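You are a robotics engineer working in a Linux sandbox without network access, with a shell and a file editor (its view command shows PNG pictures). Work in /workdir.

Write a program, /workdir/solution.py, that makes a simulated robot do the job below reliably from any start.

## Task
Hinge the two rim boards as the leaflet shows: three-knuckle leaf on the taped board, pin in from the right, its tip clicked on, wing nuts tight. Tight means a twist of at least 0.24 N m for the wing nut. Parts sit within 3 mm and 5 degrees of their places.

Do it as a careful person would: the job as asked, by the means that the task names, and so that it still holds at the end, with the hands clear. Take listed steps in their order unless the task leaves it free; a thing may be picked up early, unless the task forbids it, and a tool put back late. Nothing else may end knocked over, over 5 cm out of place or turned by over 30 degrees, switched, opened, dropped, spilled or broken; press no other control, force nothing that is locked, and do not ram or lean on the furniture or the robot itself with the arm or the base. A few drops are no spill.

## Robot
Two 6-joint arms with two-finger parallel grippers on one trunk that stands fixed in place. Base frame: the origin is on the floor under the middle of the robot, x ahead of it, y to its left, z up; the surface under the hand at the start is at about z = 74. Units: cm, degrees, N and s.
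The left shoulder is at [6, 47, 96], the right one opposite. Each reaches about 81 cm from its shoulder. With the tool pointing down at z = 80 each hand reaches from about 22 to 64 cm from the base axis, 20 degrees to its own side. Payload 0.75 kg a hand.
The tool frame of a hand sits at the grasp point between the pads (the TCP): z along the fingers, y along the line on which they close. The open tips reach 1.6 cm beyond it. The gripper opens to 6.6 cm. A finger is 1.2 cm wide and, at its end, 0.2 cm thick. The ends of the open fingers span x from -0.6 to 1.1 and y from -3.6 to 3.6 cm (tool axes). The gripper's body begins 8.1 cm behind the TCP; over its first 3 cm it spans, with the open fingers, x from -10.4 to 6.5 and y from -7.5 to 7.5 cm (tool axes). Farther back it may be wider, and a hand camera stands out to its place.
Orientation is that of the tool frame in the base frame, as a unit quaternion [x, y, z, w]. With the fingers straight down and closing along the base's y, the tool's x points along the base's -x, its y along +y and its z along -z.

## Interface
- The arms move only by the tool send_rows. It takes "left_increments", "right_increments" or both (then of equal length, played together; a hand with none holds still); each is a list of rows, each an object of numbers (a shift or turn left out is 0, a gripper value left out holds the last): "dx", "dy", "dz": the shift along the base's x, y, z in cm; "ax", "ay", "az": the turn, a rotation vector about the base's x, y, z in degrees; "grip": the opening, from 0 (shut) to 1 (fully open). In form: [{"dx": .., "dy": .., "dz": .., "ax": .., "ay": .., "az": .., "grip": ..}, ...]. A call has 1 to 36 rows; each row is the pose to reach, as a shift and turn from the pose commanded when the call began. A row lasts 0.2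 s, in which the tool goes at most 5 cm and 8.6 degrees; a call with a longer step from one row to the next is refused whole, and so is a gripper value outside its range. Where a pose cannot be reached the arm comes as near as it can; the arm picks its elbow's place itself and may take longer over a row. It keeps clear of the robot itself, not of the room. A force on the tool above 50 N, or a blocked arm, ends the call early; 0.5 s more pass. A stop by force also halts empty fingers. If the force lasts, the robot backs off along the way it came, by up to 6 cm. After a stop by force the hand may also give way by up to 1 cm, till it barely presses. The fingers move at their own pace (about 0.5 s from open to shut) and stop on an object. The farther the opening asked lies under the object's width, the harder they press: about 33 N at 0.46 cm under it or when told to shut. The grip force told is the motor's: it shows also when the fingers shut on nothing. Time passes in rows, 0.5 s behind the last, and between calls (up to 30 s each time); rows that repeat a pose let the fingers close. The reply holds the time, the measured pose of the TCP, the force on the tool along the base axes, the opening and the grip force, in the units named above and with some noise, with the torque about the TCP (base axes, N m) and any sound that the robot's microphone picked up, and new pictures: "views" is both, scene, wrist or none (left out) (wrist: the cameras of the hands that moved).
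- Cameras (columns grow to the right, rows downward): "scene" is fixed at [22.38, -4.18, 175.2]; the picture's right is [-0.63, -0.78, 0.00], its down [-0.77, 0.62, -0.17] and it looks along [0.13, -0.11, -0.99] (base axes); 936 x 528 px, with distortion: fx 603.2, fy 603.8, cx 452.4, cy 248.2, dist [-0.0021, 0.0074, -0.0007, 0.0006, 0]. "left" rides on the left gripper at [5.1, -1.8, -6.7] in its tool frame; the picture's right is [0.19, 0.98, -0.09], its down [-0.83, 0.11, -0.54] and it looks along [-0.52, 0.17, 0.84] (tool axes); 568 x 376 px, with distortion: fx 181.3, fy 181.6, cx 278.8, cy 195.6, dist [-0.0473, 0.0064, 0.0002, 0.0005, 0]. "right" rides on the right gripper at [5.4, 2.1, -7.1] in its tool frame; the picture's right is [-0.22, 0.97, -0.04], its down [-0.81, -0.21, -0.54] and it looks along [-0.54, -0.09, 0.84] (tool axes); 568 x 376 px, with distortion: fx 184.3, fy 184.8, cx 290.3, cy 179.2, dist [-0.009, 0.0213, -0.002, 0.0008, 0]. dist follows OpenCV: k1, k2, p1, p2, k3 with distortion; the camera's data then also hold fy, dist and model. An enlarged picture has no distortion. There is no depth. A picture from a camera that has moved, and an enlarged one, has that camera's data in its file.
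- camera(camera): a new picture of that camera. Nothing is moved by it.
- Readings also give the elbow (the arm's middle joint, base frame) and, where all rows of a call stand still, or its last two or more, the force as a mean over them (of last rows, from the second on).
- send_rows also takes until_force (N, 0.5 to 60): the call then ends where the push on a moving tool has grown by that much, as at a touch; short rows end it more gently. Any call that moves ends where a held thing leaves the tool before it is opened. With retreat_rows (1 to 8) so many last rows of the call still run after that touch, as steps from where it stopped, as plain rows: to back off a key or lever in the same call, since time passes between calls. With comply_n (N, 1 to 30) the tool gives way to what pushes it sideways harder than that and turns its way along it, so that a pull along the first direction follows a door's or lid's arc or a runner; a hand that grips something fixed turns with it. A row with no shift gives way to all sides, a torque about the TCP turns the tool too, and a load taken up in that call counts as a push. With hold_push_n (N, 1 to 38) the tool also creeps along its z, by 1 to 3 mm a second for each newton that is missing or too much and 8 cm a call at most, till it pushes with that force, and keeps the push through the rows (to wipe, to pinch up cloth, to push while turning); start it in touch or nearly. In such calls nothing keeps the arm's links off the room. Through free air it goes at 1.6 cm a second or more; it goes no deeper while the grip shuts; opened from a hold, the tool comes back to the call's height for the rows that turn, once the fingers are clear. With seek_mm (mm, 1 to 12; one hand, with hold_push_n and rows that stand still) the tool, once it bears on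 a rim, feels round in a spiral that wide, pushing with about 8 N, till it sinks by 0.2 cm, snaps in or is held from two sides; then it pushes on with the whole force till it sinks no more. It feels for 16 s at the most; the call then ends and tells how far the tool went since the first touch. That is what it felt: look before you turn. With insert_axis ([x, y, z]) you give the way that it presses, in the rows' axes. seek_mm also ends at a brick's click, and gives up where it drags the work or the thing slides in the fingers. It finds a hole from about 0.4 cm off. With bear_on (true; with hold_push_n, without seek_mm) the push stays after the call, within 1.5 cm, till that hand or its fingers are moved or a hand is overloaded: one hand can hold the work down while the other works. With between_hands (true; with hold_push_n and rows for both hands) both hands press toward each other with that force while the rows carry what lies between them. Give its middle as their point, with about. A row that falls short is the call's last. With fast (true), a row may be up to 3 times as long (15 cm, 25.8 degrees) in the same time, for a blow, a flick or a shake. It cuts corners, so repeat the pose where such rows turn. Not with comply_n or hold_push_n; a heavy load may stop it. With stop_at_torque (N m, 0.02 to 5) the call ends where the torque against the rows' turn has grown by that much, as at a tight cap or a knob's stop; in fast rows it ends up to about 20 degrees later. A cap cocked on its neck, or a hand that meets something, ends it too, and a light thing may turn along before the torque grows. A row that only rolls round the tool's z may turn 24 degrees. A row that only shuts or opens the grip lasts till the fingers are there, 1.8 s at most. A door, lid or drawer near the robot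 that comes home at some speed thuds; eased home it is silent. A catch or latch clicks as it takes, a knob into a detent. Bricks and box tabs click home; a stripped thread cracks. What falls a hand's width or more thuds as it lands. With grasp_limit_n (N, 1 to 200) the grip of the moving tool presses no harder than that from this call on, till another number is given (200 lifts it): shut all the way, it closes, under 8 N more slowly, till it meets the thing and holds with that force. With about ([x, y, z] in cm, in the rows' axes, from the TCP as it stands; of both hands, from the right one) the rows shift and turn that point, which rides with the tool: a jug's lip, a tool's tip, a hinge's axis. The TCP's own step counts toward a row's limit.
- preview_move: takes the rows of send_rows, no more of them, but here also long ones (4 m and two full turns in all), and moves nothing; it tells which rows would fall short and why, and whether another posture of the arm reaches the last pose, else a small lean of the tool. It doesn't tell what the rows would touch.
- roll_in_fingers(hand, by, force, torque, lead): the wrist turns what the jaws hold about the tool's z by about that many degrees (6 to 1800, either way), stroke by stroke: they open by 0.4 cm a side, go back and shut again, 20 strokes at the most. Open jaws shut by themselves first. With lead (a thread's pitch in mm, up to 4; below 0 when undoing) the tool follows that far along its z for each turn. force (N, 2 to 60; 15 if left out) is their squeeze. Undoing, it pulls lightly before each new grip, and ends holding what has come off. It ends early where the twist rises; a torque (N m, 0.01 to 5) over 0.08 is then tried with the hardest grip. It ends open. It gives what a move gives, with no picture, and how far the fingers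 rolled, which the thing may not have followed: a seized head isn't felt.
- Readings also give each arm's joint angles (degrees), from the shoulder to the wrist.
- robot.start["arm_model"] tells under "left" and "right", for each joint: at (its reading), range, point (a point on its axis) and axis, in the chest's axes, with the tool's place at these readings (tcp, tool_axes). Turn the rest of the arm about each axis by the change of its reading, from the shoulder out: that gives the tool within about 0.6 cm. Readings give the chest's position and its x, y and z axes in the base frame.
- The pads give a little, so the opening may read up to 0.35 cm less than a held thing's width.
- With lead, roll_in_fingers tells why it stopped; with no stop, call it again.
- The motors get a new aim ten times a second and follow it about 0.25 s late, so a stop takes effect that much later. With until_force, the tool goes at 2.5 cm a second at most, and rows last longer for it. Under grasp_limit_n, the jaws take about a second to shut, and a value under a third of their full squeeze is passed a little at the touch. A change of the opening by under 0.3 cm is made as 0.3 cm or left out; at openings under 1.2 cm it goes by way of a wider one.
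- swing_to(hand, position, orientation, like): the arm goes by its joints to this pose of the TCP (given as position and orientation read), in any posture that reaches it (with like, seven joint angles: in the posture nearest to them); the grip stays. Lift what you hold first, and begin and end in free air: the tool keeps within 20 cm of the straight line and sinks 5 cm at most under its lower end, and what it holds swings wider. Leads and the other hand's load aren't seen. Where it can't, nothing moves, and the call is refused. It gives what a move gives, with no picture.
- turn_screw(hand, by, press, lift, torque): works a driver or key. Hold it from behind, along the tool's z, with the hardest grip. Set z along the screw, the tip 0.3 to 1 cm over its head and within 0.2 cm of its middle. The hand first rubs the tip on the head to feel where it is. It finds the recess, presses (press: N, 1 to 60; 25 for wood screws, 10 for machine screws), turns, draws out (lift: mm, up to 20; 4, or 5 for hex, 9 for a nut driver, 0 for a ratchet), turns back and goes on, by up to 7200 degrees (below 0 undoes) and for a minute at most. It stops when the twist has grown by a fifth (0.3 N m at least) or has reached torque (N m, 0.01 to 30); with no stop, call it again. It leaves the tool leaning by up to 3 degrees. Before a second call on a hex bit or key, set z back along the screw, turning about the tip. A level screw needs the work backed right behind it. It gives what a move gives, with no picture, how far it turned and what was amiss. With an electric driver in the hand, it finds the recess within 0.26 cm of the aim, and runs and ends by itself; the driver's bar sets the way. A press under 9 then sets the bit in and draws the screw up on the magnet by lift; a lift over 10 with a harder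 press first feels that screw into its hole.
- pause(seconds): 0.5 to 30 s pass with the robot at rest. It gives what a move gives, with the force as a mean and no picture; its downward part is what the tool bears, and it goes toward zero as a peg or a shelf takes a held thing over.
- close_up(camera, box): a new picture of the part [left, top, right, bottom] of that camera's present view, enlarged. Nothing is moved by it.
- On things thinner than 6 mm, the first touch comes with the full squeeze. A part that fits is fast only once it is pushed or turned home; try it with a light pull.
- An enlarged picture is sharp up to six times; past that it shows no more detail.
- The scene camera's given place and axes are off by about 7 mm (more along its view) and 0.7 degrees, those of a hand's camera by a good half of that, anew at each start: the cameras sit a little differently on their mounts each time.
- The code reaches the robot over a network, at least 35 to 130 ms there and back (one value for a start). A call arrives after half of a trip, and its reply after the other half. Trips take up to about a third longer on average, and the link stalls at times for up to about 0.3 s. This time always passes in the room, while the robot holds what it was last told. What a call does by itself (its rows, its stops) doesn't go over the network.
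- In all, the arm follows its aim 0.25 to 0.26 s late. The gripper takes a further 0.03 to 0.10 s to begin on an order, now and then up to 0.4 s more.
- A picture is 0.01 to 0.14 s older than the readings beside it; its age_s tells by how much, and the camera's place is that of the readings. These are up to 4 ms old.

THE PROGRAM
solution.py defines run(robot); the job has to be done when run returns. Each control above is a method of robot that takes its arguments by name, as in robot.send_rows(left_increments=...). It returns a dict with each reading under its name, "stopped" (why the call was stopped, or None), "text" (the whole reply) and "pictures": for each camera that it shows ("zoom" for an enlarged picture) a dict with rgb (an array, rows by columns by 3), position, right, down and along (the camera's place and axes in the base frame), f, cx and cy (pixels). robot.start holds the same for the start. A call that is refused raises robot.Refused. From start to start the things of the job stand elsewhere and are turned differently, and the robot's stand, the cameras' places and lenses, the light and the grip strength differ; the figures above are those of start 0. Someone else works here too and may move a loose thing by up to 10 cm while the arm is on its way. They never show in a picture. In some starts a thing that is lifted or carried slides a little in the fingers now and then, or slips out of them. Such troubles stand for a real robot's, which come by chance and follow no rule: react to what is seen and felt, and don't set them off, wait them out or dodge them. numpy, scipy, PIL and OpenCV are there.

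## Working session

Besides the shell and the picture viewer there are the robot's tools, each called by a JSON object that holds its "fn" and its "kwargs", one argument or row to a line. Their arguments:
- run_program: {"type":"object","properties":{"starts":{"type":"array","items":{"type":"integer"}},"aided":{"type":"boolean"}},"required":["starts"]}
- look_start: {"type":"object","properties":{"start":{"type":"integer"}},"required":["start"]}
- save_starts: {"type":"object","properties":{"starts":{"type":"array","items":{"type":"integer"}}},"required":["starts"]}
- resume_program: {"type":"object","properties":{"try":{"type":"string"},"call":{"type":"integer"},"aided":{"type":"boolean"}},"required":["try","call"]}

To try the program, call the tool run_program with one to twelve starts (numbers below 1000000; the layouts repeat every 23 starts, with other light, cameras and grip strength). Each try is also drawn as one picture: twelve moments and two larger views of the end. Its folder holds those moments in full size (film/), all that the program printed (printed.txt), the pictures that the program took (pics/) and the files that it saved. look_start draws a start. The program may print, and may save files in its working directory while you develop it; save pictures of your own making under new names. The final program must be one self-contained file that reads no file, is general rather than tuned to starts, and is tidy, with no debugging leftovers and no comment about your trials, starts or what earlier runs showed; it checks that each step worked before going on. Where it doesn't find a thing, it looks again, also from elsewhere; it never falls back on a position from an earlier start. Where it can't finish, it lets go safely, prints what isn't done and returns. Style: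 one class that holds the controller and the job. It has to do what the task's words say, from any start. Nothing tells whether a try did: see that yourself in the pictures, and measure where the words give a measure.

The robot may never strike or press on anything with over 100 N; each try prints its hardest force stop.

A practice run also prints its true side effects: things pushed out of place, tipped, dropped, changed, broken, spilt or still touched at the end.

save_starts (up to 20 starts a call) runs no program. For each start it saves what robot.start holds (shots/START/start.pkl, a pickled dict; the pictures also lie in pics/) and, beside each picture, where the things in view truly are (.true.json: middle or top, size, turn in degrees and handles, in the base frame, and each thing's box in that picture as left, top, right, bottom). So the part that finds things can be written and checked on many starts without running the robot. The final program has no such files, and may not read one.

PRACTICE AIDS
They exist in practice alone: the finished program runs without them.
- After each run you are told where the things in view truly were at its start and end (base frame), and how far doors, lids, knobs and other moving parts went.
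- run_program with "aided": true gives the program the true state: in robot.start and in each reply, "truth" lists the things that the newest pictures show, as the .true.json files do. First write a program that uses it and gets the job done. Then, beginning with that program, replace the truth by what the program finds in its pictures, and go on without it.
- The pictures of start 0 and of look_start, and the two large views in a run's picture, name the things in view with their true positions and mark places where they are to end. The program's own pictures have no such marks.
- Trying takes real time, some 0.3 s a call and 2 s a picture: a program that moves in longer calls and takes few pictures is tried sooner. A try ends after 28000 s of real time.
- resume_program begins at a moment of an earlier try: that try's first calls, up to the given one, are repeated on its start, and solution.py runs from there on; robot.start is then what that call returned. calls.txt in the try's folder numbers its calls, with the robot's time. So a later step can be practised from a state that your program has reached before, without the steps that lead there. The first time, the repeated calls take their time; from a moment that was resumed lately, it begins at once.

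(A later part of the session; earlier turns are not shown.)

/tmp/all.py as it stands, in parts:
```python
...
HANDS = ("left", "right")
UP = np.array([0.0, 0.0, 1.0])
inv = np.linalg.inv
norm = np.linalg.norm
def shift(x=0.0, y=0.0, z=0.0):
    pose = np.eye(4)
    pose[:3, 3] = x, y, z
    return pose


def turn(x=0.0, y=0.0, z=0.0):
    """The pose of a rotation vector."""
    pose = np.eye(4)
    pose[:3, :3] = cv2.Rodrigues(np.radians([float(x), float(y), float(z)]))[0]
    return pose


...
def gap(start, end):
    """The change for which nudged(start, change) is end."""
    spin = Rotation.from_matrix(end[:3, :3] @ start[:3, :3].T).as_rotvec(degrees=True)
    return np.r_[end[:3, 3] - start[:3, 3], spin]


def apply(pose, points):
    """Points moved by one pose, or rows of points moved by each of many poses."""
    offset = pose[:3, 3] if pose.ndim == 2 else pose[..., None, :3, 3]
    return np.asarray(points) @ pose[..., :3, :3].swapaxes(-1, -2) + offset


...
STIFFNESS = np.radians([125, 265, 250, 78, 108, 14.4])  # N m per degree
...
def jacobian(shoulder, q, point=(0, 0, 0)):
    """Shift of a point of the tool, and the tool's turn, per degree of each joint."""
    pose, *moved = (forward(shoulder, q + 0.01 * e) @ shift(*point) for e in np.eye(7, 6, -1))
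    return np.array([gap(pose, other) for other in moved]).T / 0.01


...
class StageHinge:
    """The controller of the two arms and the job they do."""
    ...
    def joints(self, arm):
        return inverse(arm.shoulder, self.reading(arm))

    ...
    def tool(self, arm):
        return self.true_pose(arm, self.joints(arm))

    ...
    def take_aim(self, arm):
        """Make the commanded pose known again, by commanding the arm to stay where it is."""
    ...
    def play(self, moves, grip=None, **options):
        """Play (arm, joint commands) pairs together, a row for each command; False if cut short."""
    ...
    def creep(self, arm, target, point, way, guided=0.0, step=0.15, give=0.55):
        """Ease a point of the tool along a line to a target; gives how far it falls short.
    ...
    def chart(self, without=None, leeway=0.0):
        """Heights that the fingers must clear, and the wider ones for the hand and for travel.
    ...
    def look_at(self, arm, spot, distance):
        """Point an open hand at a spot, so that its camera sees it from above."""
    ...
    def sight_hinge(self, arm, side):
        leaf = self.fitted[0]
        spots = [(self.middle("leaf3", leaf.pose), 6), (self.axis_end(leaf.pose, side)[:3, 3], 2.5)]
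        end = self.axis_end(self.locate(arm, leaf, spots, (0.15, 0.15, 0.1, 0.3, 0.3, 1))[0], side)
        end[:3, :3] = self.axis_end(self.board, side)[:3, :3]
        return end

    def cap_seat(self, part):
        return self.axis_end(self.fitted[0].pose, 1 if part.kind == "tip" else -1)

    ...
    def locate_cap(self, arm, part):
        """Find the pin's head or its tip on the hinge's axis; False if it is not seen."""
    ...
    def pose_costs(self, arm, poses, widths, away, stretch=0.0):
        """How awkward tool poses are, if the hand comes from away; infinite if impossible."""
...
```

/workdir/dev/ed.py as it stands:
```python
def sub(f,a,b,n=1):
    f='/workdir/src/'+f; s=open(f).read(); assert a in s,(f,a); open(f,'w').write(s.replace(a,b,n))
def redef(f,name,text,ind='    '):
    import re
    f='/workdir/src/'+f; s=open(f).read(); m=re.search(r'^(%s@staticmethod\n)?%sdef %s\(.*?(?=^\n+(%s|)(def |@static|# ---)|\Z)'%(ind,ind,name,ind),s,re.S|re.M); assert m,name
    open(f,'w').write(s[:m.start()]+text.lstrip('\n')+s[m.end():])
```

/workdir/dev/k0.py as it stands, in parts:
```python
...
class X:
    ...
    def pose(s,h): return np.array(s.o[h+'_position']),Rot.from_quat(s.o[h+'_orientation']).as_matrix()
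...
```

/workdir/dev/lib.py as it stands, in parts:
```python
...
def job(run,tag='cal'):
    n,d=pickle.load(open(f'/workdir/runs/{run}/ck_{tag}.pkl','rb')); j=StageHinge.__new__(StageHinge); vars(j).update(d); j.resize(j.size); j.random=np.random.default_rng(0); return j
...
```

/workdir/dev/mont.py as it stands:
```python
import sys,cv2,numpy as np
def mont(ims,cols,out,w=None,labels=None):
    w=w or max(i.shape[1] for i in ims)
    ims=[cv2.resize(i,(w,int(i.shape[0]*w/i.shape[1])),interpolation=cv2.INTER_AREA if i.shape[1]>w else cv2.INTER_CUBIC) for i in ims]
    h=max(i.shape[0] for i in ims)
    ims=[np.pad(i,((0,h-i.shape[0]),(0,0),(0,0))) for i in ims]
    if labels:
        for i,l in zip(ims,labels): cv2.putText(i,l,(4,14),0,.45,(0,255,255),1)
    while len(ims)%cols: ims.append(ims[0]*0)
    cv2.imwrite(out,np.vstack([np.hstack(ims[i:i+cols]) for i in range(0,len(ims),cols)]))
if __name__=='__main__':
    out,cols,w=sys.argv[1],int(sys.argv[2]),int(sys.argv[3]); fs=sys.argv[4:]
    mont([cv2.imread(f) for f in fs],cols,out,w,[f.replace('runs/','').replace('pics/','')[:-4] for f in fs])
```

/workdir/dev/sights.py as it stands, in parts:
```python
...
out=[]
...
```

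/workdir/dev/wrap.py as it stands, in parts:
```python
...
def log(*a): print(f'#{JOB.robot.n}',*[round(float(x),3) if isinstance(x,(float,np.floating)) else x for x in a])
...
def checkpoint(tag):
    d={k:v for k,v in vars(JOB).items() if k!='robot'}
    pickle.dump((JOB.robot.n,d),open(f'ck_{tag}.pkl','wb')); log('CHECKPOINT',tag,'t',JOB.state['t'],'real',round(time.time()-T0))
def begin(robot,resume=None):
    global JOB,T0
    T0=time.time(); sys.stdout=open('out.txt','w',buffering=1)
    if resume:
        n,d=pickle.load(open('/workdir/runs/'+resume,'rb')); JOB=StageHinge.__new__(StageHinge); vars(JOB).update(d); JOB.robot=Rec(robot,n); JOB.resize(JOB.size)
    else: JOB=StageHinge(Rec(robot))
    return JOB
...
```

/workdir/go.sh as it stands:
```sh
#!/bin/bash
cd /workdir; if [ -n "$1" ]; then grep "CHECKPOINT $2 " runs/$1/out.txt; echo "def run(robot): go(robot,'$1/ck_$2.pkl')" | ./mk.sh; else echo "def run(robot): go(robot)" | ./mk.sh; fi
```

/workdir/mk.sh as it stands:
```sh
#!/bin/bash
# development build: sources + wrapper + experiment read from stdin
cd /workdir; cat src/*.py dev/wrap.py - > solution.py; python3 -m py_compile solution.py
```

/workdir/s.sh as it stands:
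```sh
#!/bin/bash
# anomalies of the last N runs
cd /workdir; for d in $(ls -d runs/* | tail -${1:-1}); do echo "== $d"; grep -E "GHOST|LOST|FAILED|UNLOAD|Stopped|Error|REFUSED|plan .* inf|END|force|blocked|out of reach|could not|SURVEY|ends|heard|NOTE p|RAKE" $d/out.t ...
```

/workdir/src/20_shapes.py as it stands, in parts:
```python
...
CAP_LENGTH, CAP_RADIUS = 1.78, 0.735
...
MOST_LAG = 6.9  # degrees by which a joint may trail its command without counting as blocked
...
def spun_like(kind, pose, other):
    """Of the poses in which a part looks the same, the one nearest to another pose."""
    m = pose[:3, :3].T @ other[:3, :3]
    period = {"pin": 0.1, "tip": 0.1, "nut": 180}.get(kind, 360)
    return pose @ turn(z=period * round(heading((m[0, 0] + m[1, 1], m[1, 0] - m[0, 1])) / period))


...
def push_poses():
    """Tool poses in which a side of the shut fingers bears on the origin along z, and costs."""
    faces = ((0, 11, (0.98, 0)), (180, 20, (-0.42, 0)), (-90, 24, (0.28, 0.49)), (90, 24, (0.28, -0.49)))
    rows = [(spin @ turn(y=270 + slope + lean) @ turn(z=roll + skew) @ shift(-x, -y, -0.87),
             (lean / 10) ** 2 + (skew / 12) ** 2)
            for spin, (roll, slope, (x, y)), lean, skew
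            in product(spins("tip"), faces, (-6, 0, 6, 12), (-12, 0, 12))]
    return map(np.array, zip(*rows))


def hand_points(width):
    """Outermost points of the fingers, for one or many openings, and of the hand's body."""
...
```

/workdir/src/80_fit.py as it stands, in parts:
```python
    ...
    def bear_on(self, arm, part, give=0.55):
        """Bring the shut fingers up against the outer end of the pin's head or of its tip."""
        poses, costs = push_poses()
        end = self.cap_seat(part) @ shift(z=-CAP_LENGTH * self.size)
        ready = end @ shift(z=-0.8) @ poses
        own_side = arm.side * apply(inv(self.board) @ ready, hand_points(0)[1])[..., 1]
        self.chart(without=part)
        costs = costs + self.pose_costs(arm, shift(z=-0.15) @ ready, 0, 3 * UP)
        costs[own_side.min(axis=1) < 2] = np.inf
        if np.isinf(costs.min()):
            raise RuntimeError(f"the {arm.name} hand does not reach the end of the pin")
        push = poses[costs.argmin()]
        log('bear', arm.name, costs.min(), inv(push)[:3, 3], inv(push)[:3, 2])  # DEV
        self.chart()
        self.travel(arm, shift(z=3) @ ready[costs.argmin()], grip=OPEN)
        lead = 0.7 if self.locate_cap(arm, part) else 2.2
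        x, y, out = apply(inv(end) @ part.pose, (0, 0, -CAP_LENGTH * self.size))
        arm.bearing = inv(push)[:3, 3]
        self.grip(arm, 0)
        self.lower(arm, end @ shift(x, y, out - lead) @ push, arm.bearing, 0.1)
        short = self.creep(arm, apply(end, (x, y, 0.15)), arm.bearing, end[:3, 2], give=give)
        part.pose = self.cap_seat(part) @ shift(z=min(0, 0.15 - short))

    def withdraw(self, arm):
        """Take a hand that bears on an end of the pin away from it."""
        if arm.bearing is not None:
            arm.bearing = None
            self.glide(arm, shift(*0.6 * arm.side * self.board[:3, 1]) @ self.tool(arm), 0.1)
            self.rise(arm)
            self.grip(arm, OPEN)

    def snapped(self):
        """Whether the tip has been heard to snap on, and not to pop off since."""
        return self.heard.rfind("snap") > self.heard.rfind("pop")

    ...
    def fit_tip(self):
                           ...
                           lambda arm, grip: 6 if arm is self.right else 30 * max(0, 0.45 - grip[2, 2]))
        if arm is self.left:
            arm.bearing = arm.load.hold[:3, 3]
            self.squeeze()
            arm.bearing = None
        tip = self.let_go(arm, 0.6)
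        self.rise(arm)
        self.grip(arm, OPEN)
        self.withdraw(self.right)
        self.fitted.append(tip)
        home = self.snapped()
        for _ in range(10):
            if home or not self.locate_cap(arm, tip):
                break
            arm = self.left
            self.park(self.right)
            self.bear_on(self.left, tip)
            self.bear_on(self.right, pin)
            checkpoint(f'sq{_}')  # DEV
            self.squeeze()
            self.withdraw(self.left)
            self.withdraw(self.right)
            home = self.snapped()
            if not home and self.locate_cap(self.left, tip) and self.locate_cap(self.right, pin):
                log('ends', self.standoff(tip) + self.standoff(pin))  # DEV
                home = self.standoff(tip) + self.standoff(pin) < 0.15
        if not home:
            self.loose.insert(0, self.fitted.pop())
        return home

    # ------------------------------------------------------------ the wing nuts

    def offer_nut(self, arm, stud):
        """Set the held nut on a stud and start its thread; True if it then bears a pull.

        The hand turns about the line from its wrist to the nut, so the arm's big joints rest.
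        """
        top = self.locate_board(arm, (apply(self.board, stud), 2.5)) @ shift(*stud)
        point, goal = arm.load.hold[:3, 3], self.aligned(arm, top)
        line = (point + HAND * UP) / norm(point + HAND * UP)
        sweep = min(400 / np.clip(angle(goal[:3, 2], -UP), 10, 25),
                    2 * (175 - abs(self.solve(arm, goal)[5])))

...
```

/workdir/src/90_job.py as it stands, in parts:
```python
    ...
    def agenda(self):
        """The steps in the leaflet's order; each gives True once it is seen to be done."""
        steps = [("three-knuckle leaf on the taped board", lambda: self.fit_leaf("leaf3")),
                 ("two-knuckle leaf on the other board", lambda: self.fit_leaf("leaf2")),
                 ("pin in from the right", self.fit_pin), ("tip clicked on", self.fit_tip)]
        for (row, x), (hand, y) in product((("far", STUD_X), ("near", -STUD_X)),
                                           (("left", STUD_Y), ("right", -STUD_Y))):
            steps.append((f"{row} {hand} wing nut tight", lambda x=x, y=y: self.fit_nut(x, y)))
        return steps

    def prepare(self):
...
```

```bash
cd /workdir && d=runs/050_start144; grep -E "ends|heard|CHECK|stopped|tip short" $d/out.txt | cut -c1-80; grep squeeze $d/out.txt | tr -s ' ' | sed 's/squeeze //; s/\. / /g' | awk 'NR%4==1'; python3 dev/mont.py dev/a.jpg 4 360 $(ls $d/o/*_sq.jpg | tail -12)
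```

```text
#630 tip short 0.03
#701 CHECKPOINT sq0 t 1034.0 real 217
#752 ends 0.835
#852 CHECKPOINT sq1 t 1173.8 real 412
#701 [0 0.] [0 0 0.] [0 0 0.] [-11 4 2.] [ -8 -33 10.]
#706 [-8 -2.88] [-0.02 -0.15 -0.08] [ 0.01 -0 0 ] [-11 13 4.] [ -4 -24 14.]
#711 [-16 -0.26] [ 0 -0.19 0.02] [ 0.01 -0.01 0 ] [10 20 4.] [ -4 -27 11.]
#715 [-19.06 4.27] [-0.04 -0.18 -0.05] [ 0.01 0.01 -0 ] [-4 23 4.] [ -8 -39 13.]
#720 [-19.46 5.39] [ 0.09 -0.18 0.12] [-0 0.01 -0 ] [ 3 22 3.] [ -5 -35 12.]
#724 [-18.4 3.33] [ 0.03 -0.17 -0.02] [-0 0.01 -0 ] [10 19 0.] [ -3 -29 14.]
#729 [-18.78 5.74] [-0.02 -0.19 -0.07] [-0 0.01 0.01] [ 3 23 4.] [ -7 -40 13.]
#733 [-19.17 6.76] [ 0.03 -0.18 -0.04] [-0 0.02 0.01] [11 21 4.] [ -3 -33 12.]
#738 [-18.09 6.06] [-0.01 -0.17 0.12] [0 0.04 0.01] [-11 21 -0.] [ -1 -31 13.]
#852 [0 0.] [0 0 0.] [0 0 0.] [ 6 3 -0.] [ -9 -35 11.]
#857 [-8 -6.68] [-0.09 -0.06 0.01] [-0 -0.02 0.01] [ 0 11 2.] [ -4 -19 13.]
#862 [-16 -0.61] [-0.1 -0.11 0.07] [ 0.01 -0.01 -0.01] [ 2 19 -1.] [ -7 -33 17.]
#866 [-20.11 2.77] [-0.09 -0.12 0.05] [-0.01 0 -0 ] [ 3 23 -1.] [ -8 -36 14.]
```

View /workdir/dev/a.jpg

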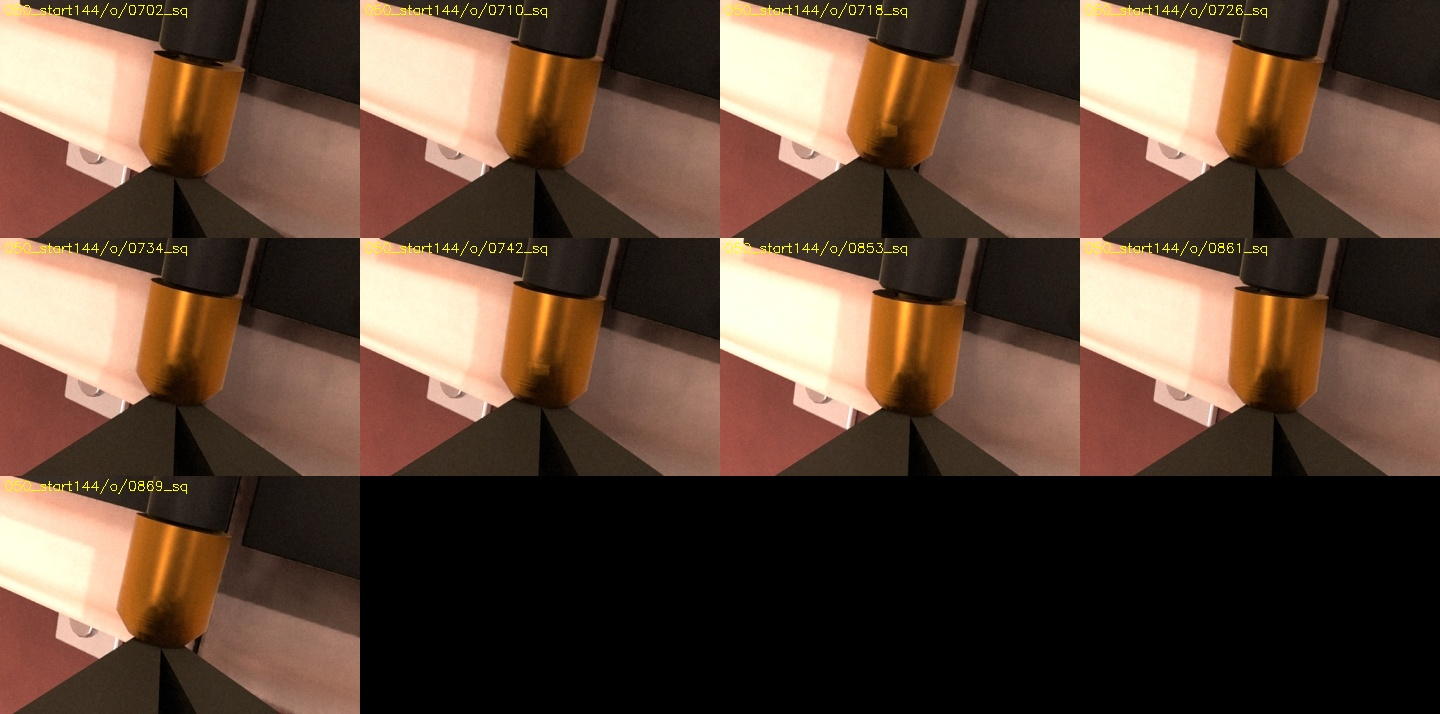

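```bash
cd /workdir && python3 - <<'E'
import sys; sys.path.insert(0,'/workdir/dev')
from ed import *
redef('80_fit.py','squeeze','''
    def squeeze(self):
        """Press head and tip together between the hands, ever harder, until they snap.

        Friction in shoulder and elbow reads as a large force, so these are eased while the wrists
        go on pressing. The left hand also rocks the tip, to free it where it sits askew.
        """
        across = self.board[:3, 1]
        ways = np.array([-arm.side * across for arm in self.arms])
        for arm in self.arms:
            self.take_aim(arm)
        slopes = [jacobian(arm.shoulder, self.joints(arm) + arm.errors[:6], arm.bearing)[:3]
                  for arm in self.arms]
        gains = np.degrees(slopes) / 100 / STIFFNESS

        def places():
            return np.array([apply(self.tool(arm), arm.bearing) for arm in self.arms])

        def command(aims, rows):
            return self.play([(arm, np.linspace(arm.aim, aim, rows + 1)[1:])
                              for arm, aim in zip(self.arms, aims)])

        start, slack, pushes = places(), [arm.aim for arm in self.arms], np.zeros(2)
        for step in range(32):
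            drift = places() - start
            log('squeeze', pushes.round(), *drift @ self.board[:3, :3], *[(np.array(self.state[h + '_force']) @ self.board[:3, :3]).round() for h in HANDS])  # DEV
            drift -= np.outer(drift @ across, across)
            if self.snapped() or norm(drift, axis=1).max() > 0.6:
                break
            lags = np.array([np.abs(arm.aim - self.joints(arm)).max() for arm in self.arms])
            more = np.min([3 * (MOST_LAG - lags), 32 - pushes, pushes[::-1] + 10 - pushes], axis=0)
            pushes += more.clip(-2, 2)
            forces = more.clip(-2, 2)[:, None] * ways - 8 * drift
            forces[0] += 4 * (step > 10) * (self.board @ turn(y=60 * step))[:3, 2]
            aims = []
            for arm, force, gain in zip(self.arms, forces, gains):
                read = np.array(self.state[arm.name + "_force"])
                relief = read * max(0, 1 - 33 / norm(read))
                aims.append(arm.aim + force @ gain + relief @ gain * [0, 1, 1, 0, 0, 0])
            if not command(aims, 2):
                return
        command(slack, 10)
''')
E
./mk.sh <<'E'
def run(robot):
    j=begin(robot,'050_start144/ck_sq0.pkl')
    j.squeeze(); log(j.heard)
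E
```

```text
(no output)
```

{"fn": "resume_program", "kwargs": {
  "try": "050_start144",
  "call": 701
}}

```text
start 144: the program ran to its end; ended at 1073 s after 33 calls; force stops 0; side effects: hg tip is still touched; hg pin is still touched; picture: runs/051_start144/film.png
truly, at the start (base frame, cm): three-knuckle stage hinge leaf middle [55.7, 19.6, 77.3], turned 22.0 degrees; two-knuckle stage hinge leaf middle [65.4, 9.7, 77.3], turned -78.0 degrees; ball-head pin middle [38.6, 1.9, 76.3], turned -10.0 degrees; pin tip middle [53.7, 7.1, 75.7], turned 132.0 degrees; wing nut middle [50.5, -14.8, 75.4], turned 139.0 degrees; wing nut middle [41.6, -22.1, 75.4], turned 169.0 degrees; wing nut middle [52.9, -19.9, 75.4], turned -121.0 degrees; wing nut middle [55.3, -24.3, 75.4], turned -74.0 degrees; pin rest middle [38.4, 2.1, 75.7], turned -148.0 degrees
truly, at the end (base frame, cm): three-knuckle stage hinge leaf middle [57.2, -7.2, 79.4], turned -124.0 degrees; two-knuckle stage hinge leaf middle [53.5, -4.6, 79.4], turned -125.0 degrees; ball-head pin middle [54.8, -6.8, 79.5], turned -35.0 degrees; pin tip middle [58.5, -1.5, 79.5], turned -36.0 degrees; wing nut middle [50.5, -14.8, 75.4], turned 139.0 degrees; wing nut middle [41.6, -22.1, 75.4], turned 169.0 degrees; wing nut middle [52.9, -19.9, 75.4], turned -121.0 degrees; wing nut middle [55.3, -24.3, 75.4], turned -74.0 degrees; leaf rest middle [59.9, 13.2, 75.6], turned -135.0 degrees; pin rest middle [38.4, 2.1, 75.7], turned -148.0 degrees; leaflet middle [80.0, -17.7, 88.8], turned -129.0 degrees; cross screwdriver middle [67.1, 25.9, 76.3], turned -38.0 degrees; cross-head screw middle [81.6, 23.7, 76.8], turned -137.0 degrees; cross-head screw middle [84.1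, 21.0, 76.8], turned -137.0 degrees; screw block middle [80.3, 25.0, 75.8], turned -137.0 degrees; cross-head screw middle [79.1, 26.3, 76.8], turned -137.0 degrees
```

```bash
cd /workdir && d=$(ls -d runs/* | tail -1); grep -E "ends|heard|CHECK|stopped|tip short|Error" $d/out.txt | cut -c1-120; grep squeeze $d/out.txt | tr -s ' ' | sed 's/squeeze //; s/\. / /g' | awk 'NR%2==1'
```

```text
#701 [0 0.] [0 0 0.] [0 0 0.] [-11 4 2.] [ -8 -33 10.]
#703 [4 4.] [ 0.08 -0 0.03] [-0.05 0.11 0.04] [-4 9 4.] [ -8 -36 12.]
#705 [8 8.] [ 0.04 -0.12 0.01] [-0.04 0.13 0.04] [-2 12 5.] [ -2 -26 13.]
#707 [12 12.] [ 0.03 -0.15 0.03] [-0.05 0.14 0.04] [-8 16 4.] [ -1 -25 16.]
#709 [16 16.] [ 0.02 -0.15 0.01] [-0.04 0.15 0.03] [ 5 21 4.] [ -1 -29 20.]
#711 [19 20.] [-0.02 -0.12 0.02] [-0.03 0.16 0.03] [-10 22 4.] [ -1 -30 20.]
#713 [19 24.] [-0.03 -0.12 0.01] [-0.04 0.16 0.03] [-6 21 4.] [ 2 -30 19.]
#715 [18 28.] [ 0.04 -0.19 0.2 ] [-0.04 0.17 0.04] [-0 21 0.] [ 1 -30 16.]
#717 [19 29.] [ 0.02 -0.16 0.08] [-0.04 0.15 0.04] [-4 23 4.] [ -0 -30 16.]
#719 [19 29.] [-0.01 -0.14 0.01] [-0.04 0.16 0.04] [12 22 7.] [ -1 -30 15.]
#721 [18 28.] [-0.03 -0.14 -0.11] [-0.03 0.16 0.04] [11 19 -0.] [ 0 -27 16.]
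#723 [19 29.] [-0.04 -0.17 -0.06] [-0.03 0.15 0.04] [-13 23 3.] [ -2 -32 16.]
#725 [19 29.] [-0.03 -0.16 -0.1 ] [-0.04 0.15 0.04] [-6 22 6.] [ -0 -26 15.]
#727 [18 28.] [ 0.05 -0.14 0.09] [-0.03 0.14 0.04] [-9 19 -0.] [ -5 -30 13.]
#729 [19 29.] [ 0.06 -0.15 -0.04] [-0.01 0.13 0.04] [ 5 22 3.] [ -3 -30 16.]
#731 [19 29.] [ 0.04 -0.13 -0.11] [-0.02 0.14 0.04] [ 4 21 4.] [ -4 -28 16.]
```

```bash
cd /workdir && cat > dev/t18.py <<'E'
import sys,re; sys.path.insert(0,'/workdir/dev')
from lib import *
L=np.loadtxt(sorted(glob.glob('/workdir/runs/*'))[-1]+'/lags.txt')
for s in (-1,1):
  for r in L[L[:,1]==s][[0,4,8,12,16,24]]:
    sh=np.array([6,47*s,96.]); q=r[8:14]; J=jacobian(sh,q)
    tau=np.degrees(J[:3]).T@r[14:17]/100+J[3:].T@r[17:20]
    print(s,int(r[0]),'q',q.round(1),'aim-q',(r[2:8]-q).round(1),'tau',(-tau).round(1))
E
python3 dev/t18.py
```

```text
-1 702 q [33.1 41.6 80.5 20.8 38.8 56.7] aim-q [ 0.8 -0.2 -1.   0.8 -1.5  0. ] tau [ 1.6  1.1 -7.7  1.  -5.2 -0. ]
-1 706 q [33.1 41.7 80.3 20.6 39.  57. ] aim-q [ 1.1 -0.4 -0.9  1.2 -2.5 -0.1] tau [ 2.5  3.3 -6.8  1.1 -5.3  0. ]
-1 710 q [33.1 41.7 80.2 20.6 39.  57.1] aim-q [ 1.3 -0.9 -0.9  1.5 -3.2 -0.2] tau [ 4.2  4.8 -7.2  1.5 -5.9  0.1]
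-1 714 q [33.1 41.6 80.5 20.6 38.7 57.3] aim-q [ 1.6 -1.6 -0.8  1.8 -3.6 -0.3] tau [ 4.7  3.3 -7.5  1.5 -5.7 -0. ]
-1 718 q [33.2 41.4 80.8 20.7 38.1 57.6] aim-q [ 1.5 -1.6 -1.   1.8 -3.3 -0.5] tau [ 5.1  3.3 -5.6  1.4 -4.5 -0.1]
-1 726 q [33.  41.2 81.4 21.4 37.4 56.8] aim-q [ 1.  -1.4 -1.   0.7 -2.6  0.4] tau [ 2.4  3.6 -4.9  0.9 -4.2  0. ]
1 702 q [-38.1  60.5  49.9 -19.5  27.4 -76.9] aim-q [-1.4 -1.   0.2 -1.2 -0.3  1. ] tau [-3.9  1.8  1.  -0.4  0.5 -0. ]
1 706 q [-38.2  60.5  50.  -19.7  27.5 -76.1] aim-q [-4.  -0.8  0.4 -1.5  0.2  0.3] tau [-9.9  1.7 -0.7 -1.4  0.  -0.2]
1 710 q [-38.2  60.5  49.9 -19.5  27.7 -77.1] aim-q [-6.6 -0.7  0.6 -2.2  0.2  1.3] tau [-13.7   2.8   0.8  -1.6   1.1   0. ]
1 714 q [-38.1  60.5  49.9 -20.1  27.8 -76.3] aim-q [-6.9 -1.4  0.2 -1.8  0.   0.5] tau [-16.5   2.1   2.6  -2.1   2.7  -0.1]
1 718 q [-38.1  60.6  49.9 -20.3  27.9 -76.1] aim-q [-7.   0.1  1.1 -1.3  0.5  0.5] tau [-15.8   5.3   1.9  -1.9   1.5  -0. ]
1 726 q [-38.1  60.6  50.  -20.5  27.8 -76.4] aim-q [-6.9 -1.5  0.1 -1.4 -0.   0.6] tau [-14.1   1.4   0.8  -1.8   1.4  -0.1]
```

```bash
cd /workdir && python3 - <<'E'
import sys; sys.path.insert(0,'/workdir/dev')
from ed import *
sub('20_shapes.py','((0, 11, (0.98, 0)), (180, 20, (-0.42, 0)), (-90, 24, (0.28, 0.49)), (90, 24, (0.28, -0.49)))','((0, 11, (0.92, 0)), (180, 20, (-0.32, 0)), (-90, 24, (0.3, 0.36)), (90, 24, (0.3, -0.36)))')
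sub('20_shapes.py','shift(-x, -y, -0.87)','shift(-x, -y, -1.17)')
sub('80_fit.py','self.pose_costs(arm, shift(z=-0.15) @ ready, 0, 3 * UP)','self.pose_costs(arm, shift(z=-0.2) @ end @ poses, 0, 3 * UP - 0.8 * end[:3, 2])')
sub('80_fit.py','1 - 33 / norm(read)','1 - 37 / norm(read)')
E
./mk.sh <<'E'
def run(robot):
    j=begin(robot,'049_start144/ck_s3.pkl')
    sq=j.squeeze; n=[0]
    def squeeze():
        sq(); n[0]+=1
        if n[0]==3: raise RuntimeError('enough')
    StageHinge.squeeze=lambda self: squeeze()
    try: log('RESULT',j.fit_tip())
    except RuntimeError as e: log('Error',e)
E
cat > dev/t19.py <<'E'
import sys,re; sys.path.insert(0,'/workdir/dev')
from lib import *
import os
for d in sorted(glob.glob('/workdir/runs/04[459]_*/ck_s4.pkl'))+['/workdir/runs/050_start144/ck_sq0.pkl']:
    j=job(d.split('/')[-2],d.split('_')[-1][:-4]); out=[]
    for arm,part in ((j.left,j.fitted[3]),(j.right,j.fitted[2])):
        poses,costs=push_poses(); end=j.cap_seat(part)@shift(z=-CAP_LENGTH*j.size); j.chart(without=part)
        own=arm.side*apply(inv(j.board)@end@shift(z=-.8)@poses,hand_points(0)[1])[...,1]
        c=costs+j.pose_costs(arm,shift(z=-0.2)@end@poses,0,3*UP-0.8*end[:3,2]); c[own.min(axis=1)<2]=np.inf
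        out.append('%.1f/%d'%(c.min(),np.isfinite(c).sum()))
    print(d.split('/')[-2][9:],*out,end=' | ')
E
python3 dev/t19.py
```

```text
0 2.3/21 0.4/114 | 11 0.7/98 0.6/113 | 3 0.5/117 0.7/44 | 119 0.5/126 1.5/14 | 120 0.4/116 0.6/67 | 122 0.4/165 0.9/65 | 123 0.4/161 0.6/59 | 127 1.2/33 0.6/138 | 135 1.4/19 0.6/47 | 139 0.5/106 0.4/121 | 140 0.4/214 0.8/89 | 145 0.4/180 0.9/76 | 147 0.5/124 1.0/93 | 148 0.4/245 0.8/79 | 151 0.6/65 0.5/74 | 156 1.5/26 0.4/141 | 144 1.9/14 0.6/179 | 
```

{"fn": "resume_program", "kwargs": {
  "try": "049_start144",
  "call": 522
}}

```text
start 144: the program ran to its end; ended at 1075 s after 220 calls; force stops 0; side effects: none; picture: runs/052_start144/film.png
truly, at the start (base frame, cm): three-knuckle stage hinge leaf middle [55.7, 19.6, 77.3], turned 22.0 degrees; two-knuckle stage hinge leaf middle [65.4, 9.7, 77.3], turned -78.0 degrees; ball-head pin middle [38.6, 1.9, 76.3], turned -10.0 degrees; pin tip middle [53.7, 7.1, 75.7], turned 132.0 degrees; wing nut middle [50.5, -14.8, 75.4], turned 139.0 degrees; wing nut middle [41.6, -22.1, 75.4], turned 169.0 degrees; wing nut middle [52.9, -19.9, 75.4], turned -121.0 degrees; wing nut middle [55.3, -24.3, 75.4], turned -74.0 degrees; pin rest middle [38.4, 2.1, 75.7], turned -148.0 degrees
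truly, at the end (base frame, cm): three-knuckle stage hinge leaf middle [57.3, -7.1, 79.4], turned -126.0 degrees; two-knuckle stage hinge leaf middle [53.6, -4.6, 79.4], turned -126.0 degrees; ball-head pin middle [55.3, -6.1, 79.5], turned -36.0 degrees; pin tip middle [58.8, -1.3, 79.5], turned -26.0 degrees; wing nut middle [50.5, -14.8, 75.4], turned 139.0 degrees; wing nut middle [41.6, -22.1, 75.4], turned 169.0 degrees; wing nut middle [52.9, -19.9, 75.4], turned -121.0 degrees; wing nut middle [55.3, -24.3, 75.4], turned -74.0 degrees; leaf rest middle [59.9, 13.2, 75.6], turned -135.0 degrees; pin rest middle [38.4, 2.1, 75.7], turned -148.0 degrees; cross screwdriver middle [67.1, 25.9, 76.3], turned -38.0 degrees; leaflet middle [80.0, -17.7, 88.8], turned -129.0 degrees; cross-head screw middle [81.6, 23.7, 76.8], turned -137.0 degrees; cross-head screw middle [84.1, 21.0, 76.8], turned -137.0 degrees; cross-head screw middle [79.1, 26.3, 76.8], turned -137.0 degrees; screw block middle [80.3, 25.0, 75.8], turned -137.0 degrees
```

```bash
cd /workdir && d=$(ls -d runs/* | tail -1); grep -E "ends|heard|CHECK|stopped|tip short|Error|RESULT|bear" $d/out.txt | cut -c1-120; grep squeeze $d/out.txt | tr -s ' ' | sed 's/squeeze //; s/\. / /g' | awk 'NR%3==1' | head -14
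```

```text
#625 tip short 0.038
#631 bear left 1.851 [0.92 0.   1.17] [0.98 0.   0.19]
#677 bear right 0.555 [0.3  0.36 1.17] [0.   0.91 0.41]
#730 CHECKPOINT sq0 t 1057.3 real 261
  #735 ['heard: snap']
#742 RESULT True
#730 [0 0.] [0 0 0.] [0 0 0.] [ 5 6 -1.] [ -9 -35 8.]
#733 [6 6.] [-0.12 -0.22 -0.09] [-0.11 0.04 0.01] [-11 12 -2.] [ -7 -32 9.]
```

```bash
cd /workdir && grep -E "CHECKPOINT s4|tip short|snap" runs/049_start148/out.txt; ./mk.sh <<'E'
def run(robot):
    j=begin(robot,'049_start148/ck_s4.pkl')
    tip=j.fitted[3]; spot=j.cap_seat(tip)[:3,3]+j.board[:3,1]
    for k in range(3):
        j.look_at(j.left,spot+(k-1)*2*j.board[:3,0],4); j.locate_cap(j.left,tip); log('TIP',gap(j.cap_seat(tip),spun_like('tip',tip.pose,j.cap_seat(tip))))
E
```

```text
  #405 ['heard: snap']
#405 tip short -0.091
#413 CHECKPOINT s4 t 647.3 real 796
```

{"fn": "resume_program", "kwargs": {
  "try": "049_start148",
  "call": 413
}}

```text
start 148: the program ran to its end; ended at 661 s after 7 calls; force stops 0; side effects: none; picture: runs/053_start148/film.png
truly, at the start (base frame, cm): three-knuckle stage hinge leaf middle [29.7, 20.9, 76.7], turned 1.0 degrees; two-knuckle stage hinge leaf middle [41.6, 19.0, 76.7], turned 61.0 degrees; ball-head pin middle [31.5, -6.1, 75.6], turned -13.0 degrees; pin tip middle [30.1, 4.1, 74.8], turned -66.0 degrees; wing nut middle [38.7, -4.6, 74.7], turned 126.0 degrees; wing nut middle [41.6, -15.4, 74.7], turned -167.0 degrees; wing nut middle [43.9, -4.0, 74.7], turned 129.0 degrees; wing nut middle [56.4, -13.0, 74.7], turned -39.0 degrees; leaf rest middle [35.6, 20.3, 75.0], turned -100.0 degrees; pin rest middle [31.3, -6.3, 75.0], turned -103.0 degrees; cross screwdriver middle [39.8, 36.7, 75.5],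 turned 2.0 degrees; cross-head screw middle [34.7, 42.9, 76.0], turned -78.0 degrees; cross-head screw middle [38.2, 43.6, 76.0], turned -78.0 degrees; cross-head screw middle [41.6, 44.3, 76.0], turned -78.0 degrees; screw block middle [39.9, 44.0, 75.0], turned -78.0 degrees; cross-head screw middle [45.1, 45.1, 76.0], turned -78.0 degrees
truly, at the end (base frame, cm): three-knuckle stage hinge leaf middle [49.3, 6.9, 78.9], turned -82.0 degrees; two-knuckle stage hinge leaf middle [44.6, 6.1, 78.9], turned -81.0 degrees; ball-head pin middle [47.0, 6.2, 79.0], turned 8.0 degrees; pin tip middle [46.1, 12.4, 79.0], turned 12.0 degrees; wing nut middle [38.7, -4.6, 74.7], turned 126.0 degrees; wing nut middle [41.6, -15.4, 74.7], turned -167.0 degrees; wing nut middle [43.9, -4.0, 74.7], turned 129.0 degrees; wing nut middle [56.4, -13.0, 74.7], turned -39.0 degrees; leaf rest middle [35.6, 20.3, 75.0], turned -100.0 degrees; cross screwdriver middle [39.8, 36.7, 75.5], turned 2.0 degrees; leaflet middle [74.9, 9.6, 87.3], turned -86.0 degrees; pin rest middle [31.4, -6.3, 75.0], turned -104.0 degrees; cross-head screw middle [41.6, 44.3, 76.0], turned -78.0 degrees; cross-head screw middle [45.1, 45.1, 76.0], turned -78.0 degrees; screw block middle [39.9, 44.0, 75.0], turned -78.0 degrees; cross-head screw middle [34.7, 42.9, 76.0], turned -78.0 degrees
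```

```bash
cd /workdir && d=$(ls -d runs/* | tail -1); grep TIP $d/out.txt; python3 dev/mont.py dev/a.jpg 3 400 $d/o/*.jpg
```

```text
#416 TIP [ 0.04  0.3  -0.04 -0.3  -0.03 -0.09]
#418 TIP [ 0.06  0.31 -0.02 -0.13 -0.04  0.4 ]
#420 TIP [ 0.08  0.3  -0.01  0.2   0.08  0.16]
```

```bash
cd /workdir && python3 - <<'E'
import sys; sys.path.insert(0,'/workdir/dev')
from ed import *
sub('80_fit.py','3 * UP - 0.8 * end[:3, 2])','3 * UP - 0.8 * end[:3, 2], 1.5)')
sub('80_fit.py','''    def snapped(self):''','''    def leave_pin(self):
        """Take the hands off the pin; the right one first takes up the pin's play."""
        arm, way = self.right, self.board[:3, 1]
        self.withdraw(self.left)
        if arm.bearing is not None:
            self.creep(arm, apply(self.tool(arm), arm.bearing) + 0.6 * way, arm.bearing, way)
        self.withdraw(arm)

    def snapped(self):''')
sub('80_fit.py','''        self.withdraw(self.right)
        self.fitted.append(tip)''','''        self.leave_pin()
        self.fitted.append(tip)''')
sub('80_fit.py','''            self.withdraw(self.left)
            self.withdraw(self.right)
''','''            self.leave_pin()
''')
sub('80_fit.py',"            checkpoint(f'sq{_}')  # DEV\n","")
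sub('80_fit.py','''        return home
''','''        return home

    def settle_pin(self):
        """True if the pin's head is seen to lie against the knuckles; if not, push it there."""
        arm, pin = self.right, self.fitted[2]
        if self.look_at(arm, pin.pose[:3, 3], 5):
            end = self.sight_hinge(arm, -1)
            self.locate_cap(arm, pin); log('SETTLE', (inv(end) @ pin.pose)[2, 3])  # DEV
            if self.locate_cap(arm, pin) and (inv(end) @ pin.pose)[2, 3] > -0.17:
                return True
        self.bear_on(arm, pin)
        self.withdraw(arm)
        return False
''')
sub('90_job.py','        return steps\n','        return steps + [("pin\'s head home", self.settle_pin)]\n')
E
sed -i 's/|RAKE"/|RAKE|SETTLE"/; s/ | tr -s/ | sed -E "s\/(RAKE) ([0-9.inf]+).*\/\\1 \\2\/; s\/ hand out of reach.*row [0-9]+: \/ OOR \/" | tr -s/' s.sh; ./go.sh && python3 -c "print([(n,n%23) for n in (167,163,174,152,153,154,155,157,159,160)])"
```

```text
[(167, 6), (163, 2), (174, 13), (152, 14), (153, 15), (154, 16), (155, 17), (157, 19), (159, 21), (160, 22)]
```

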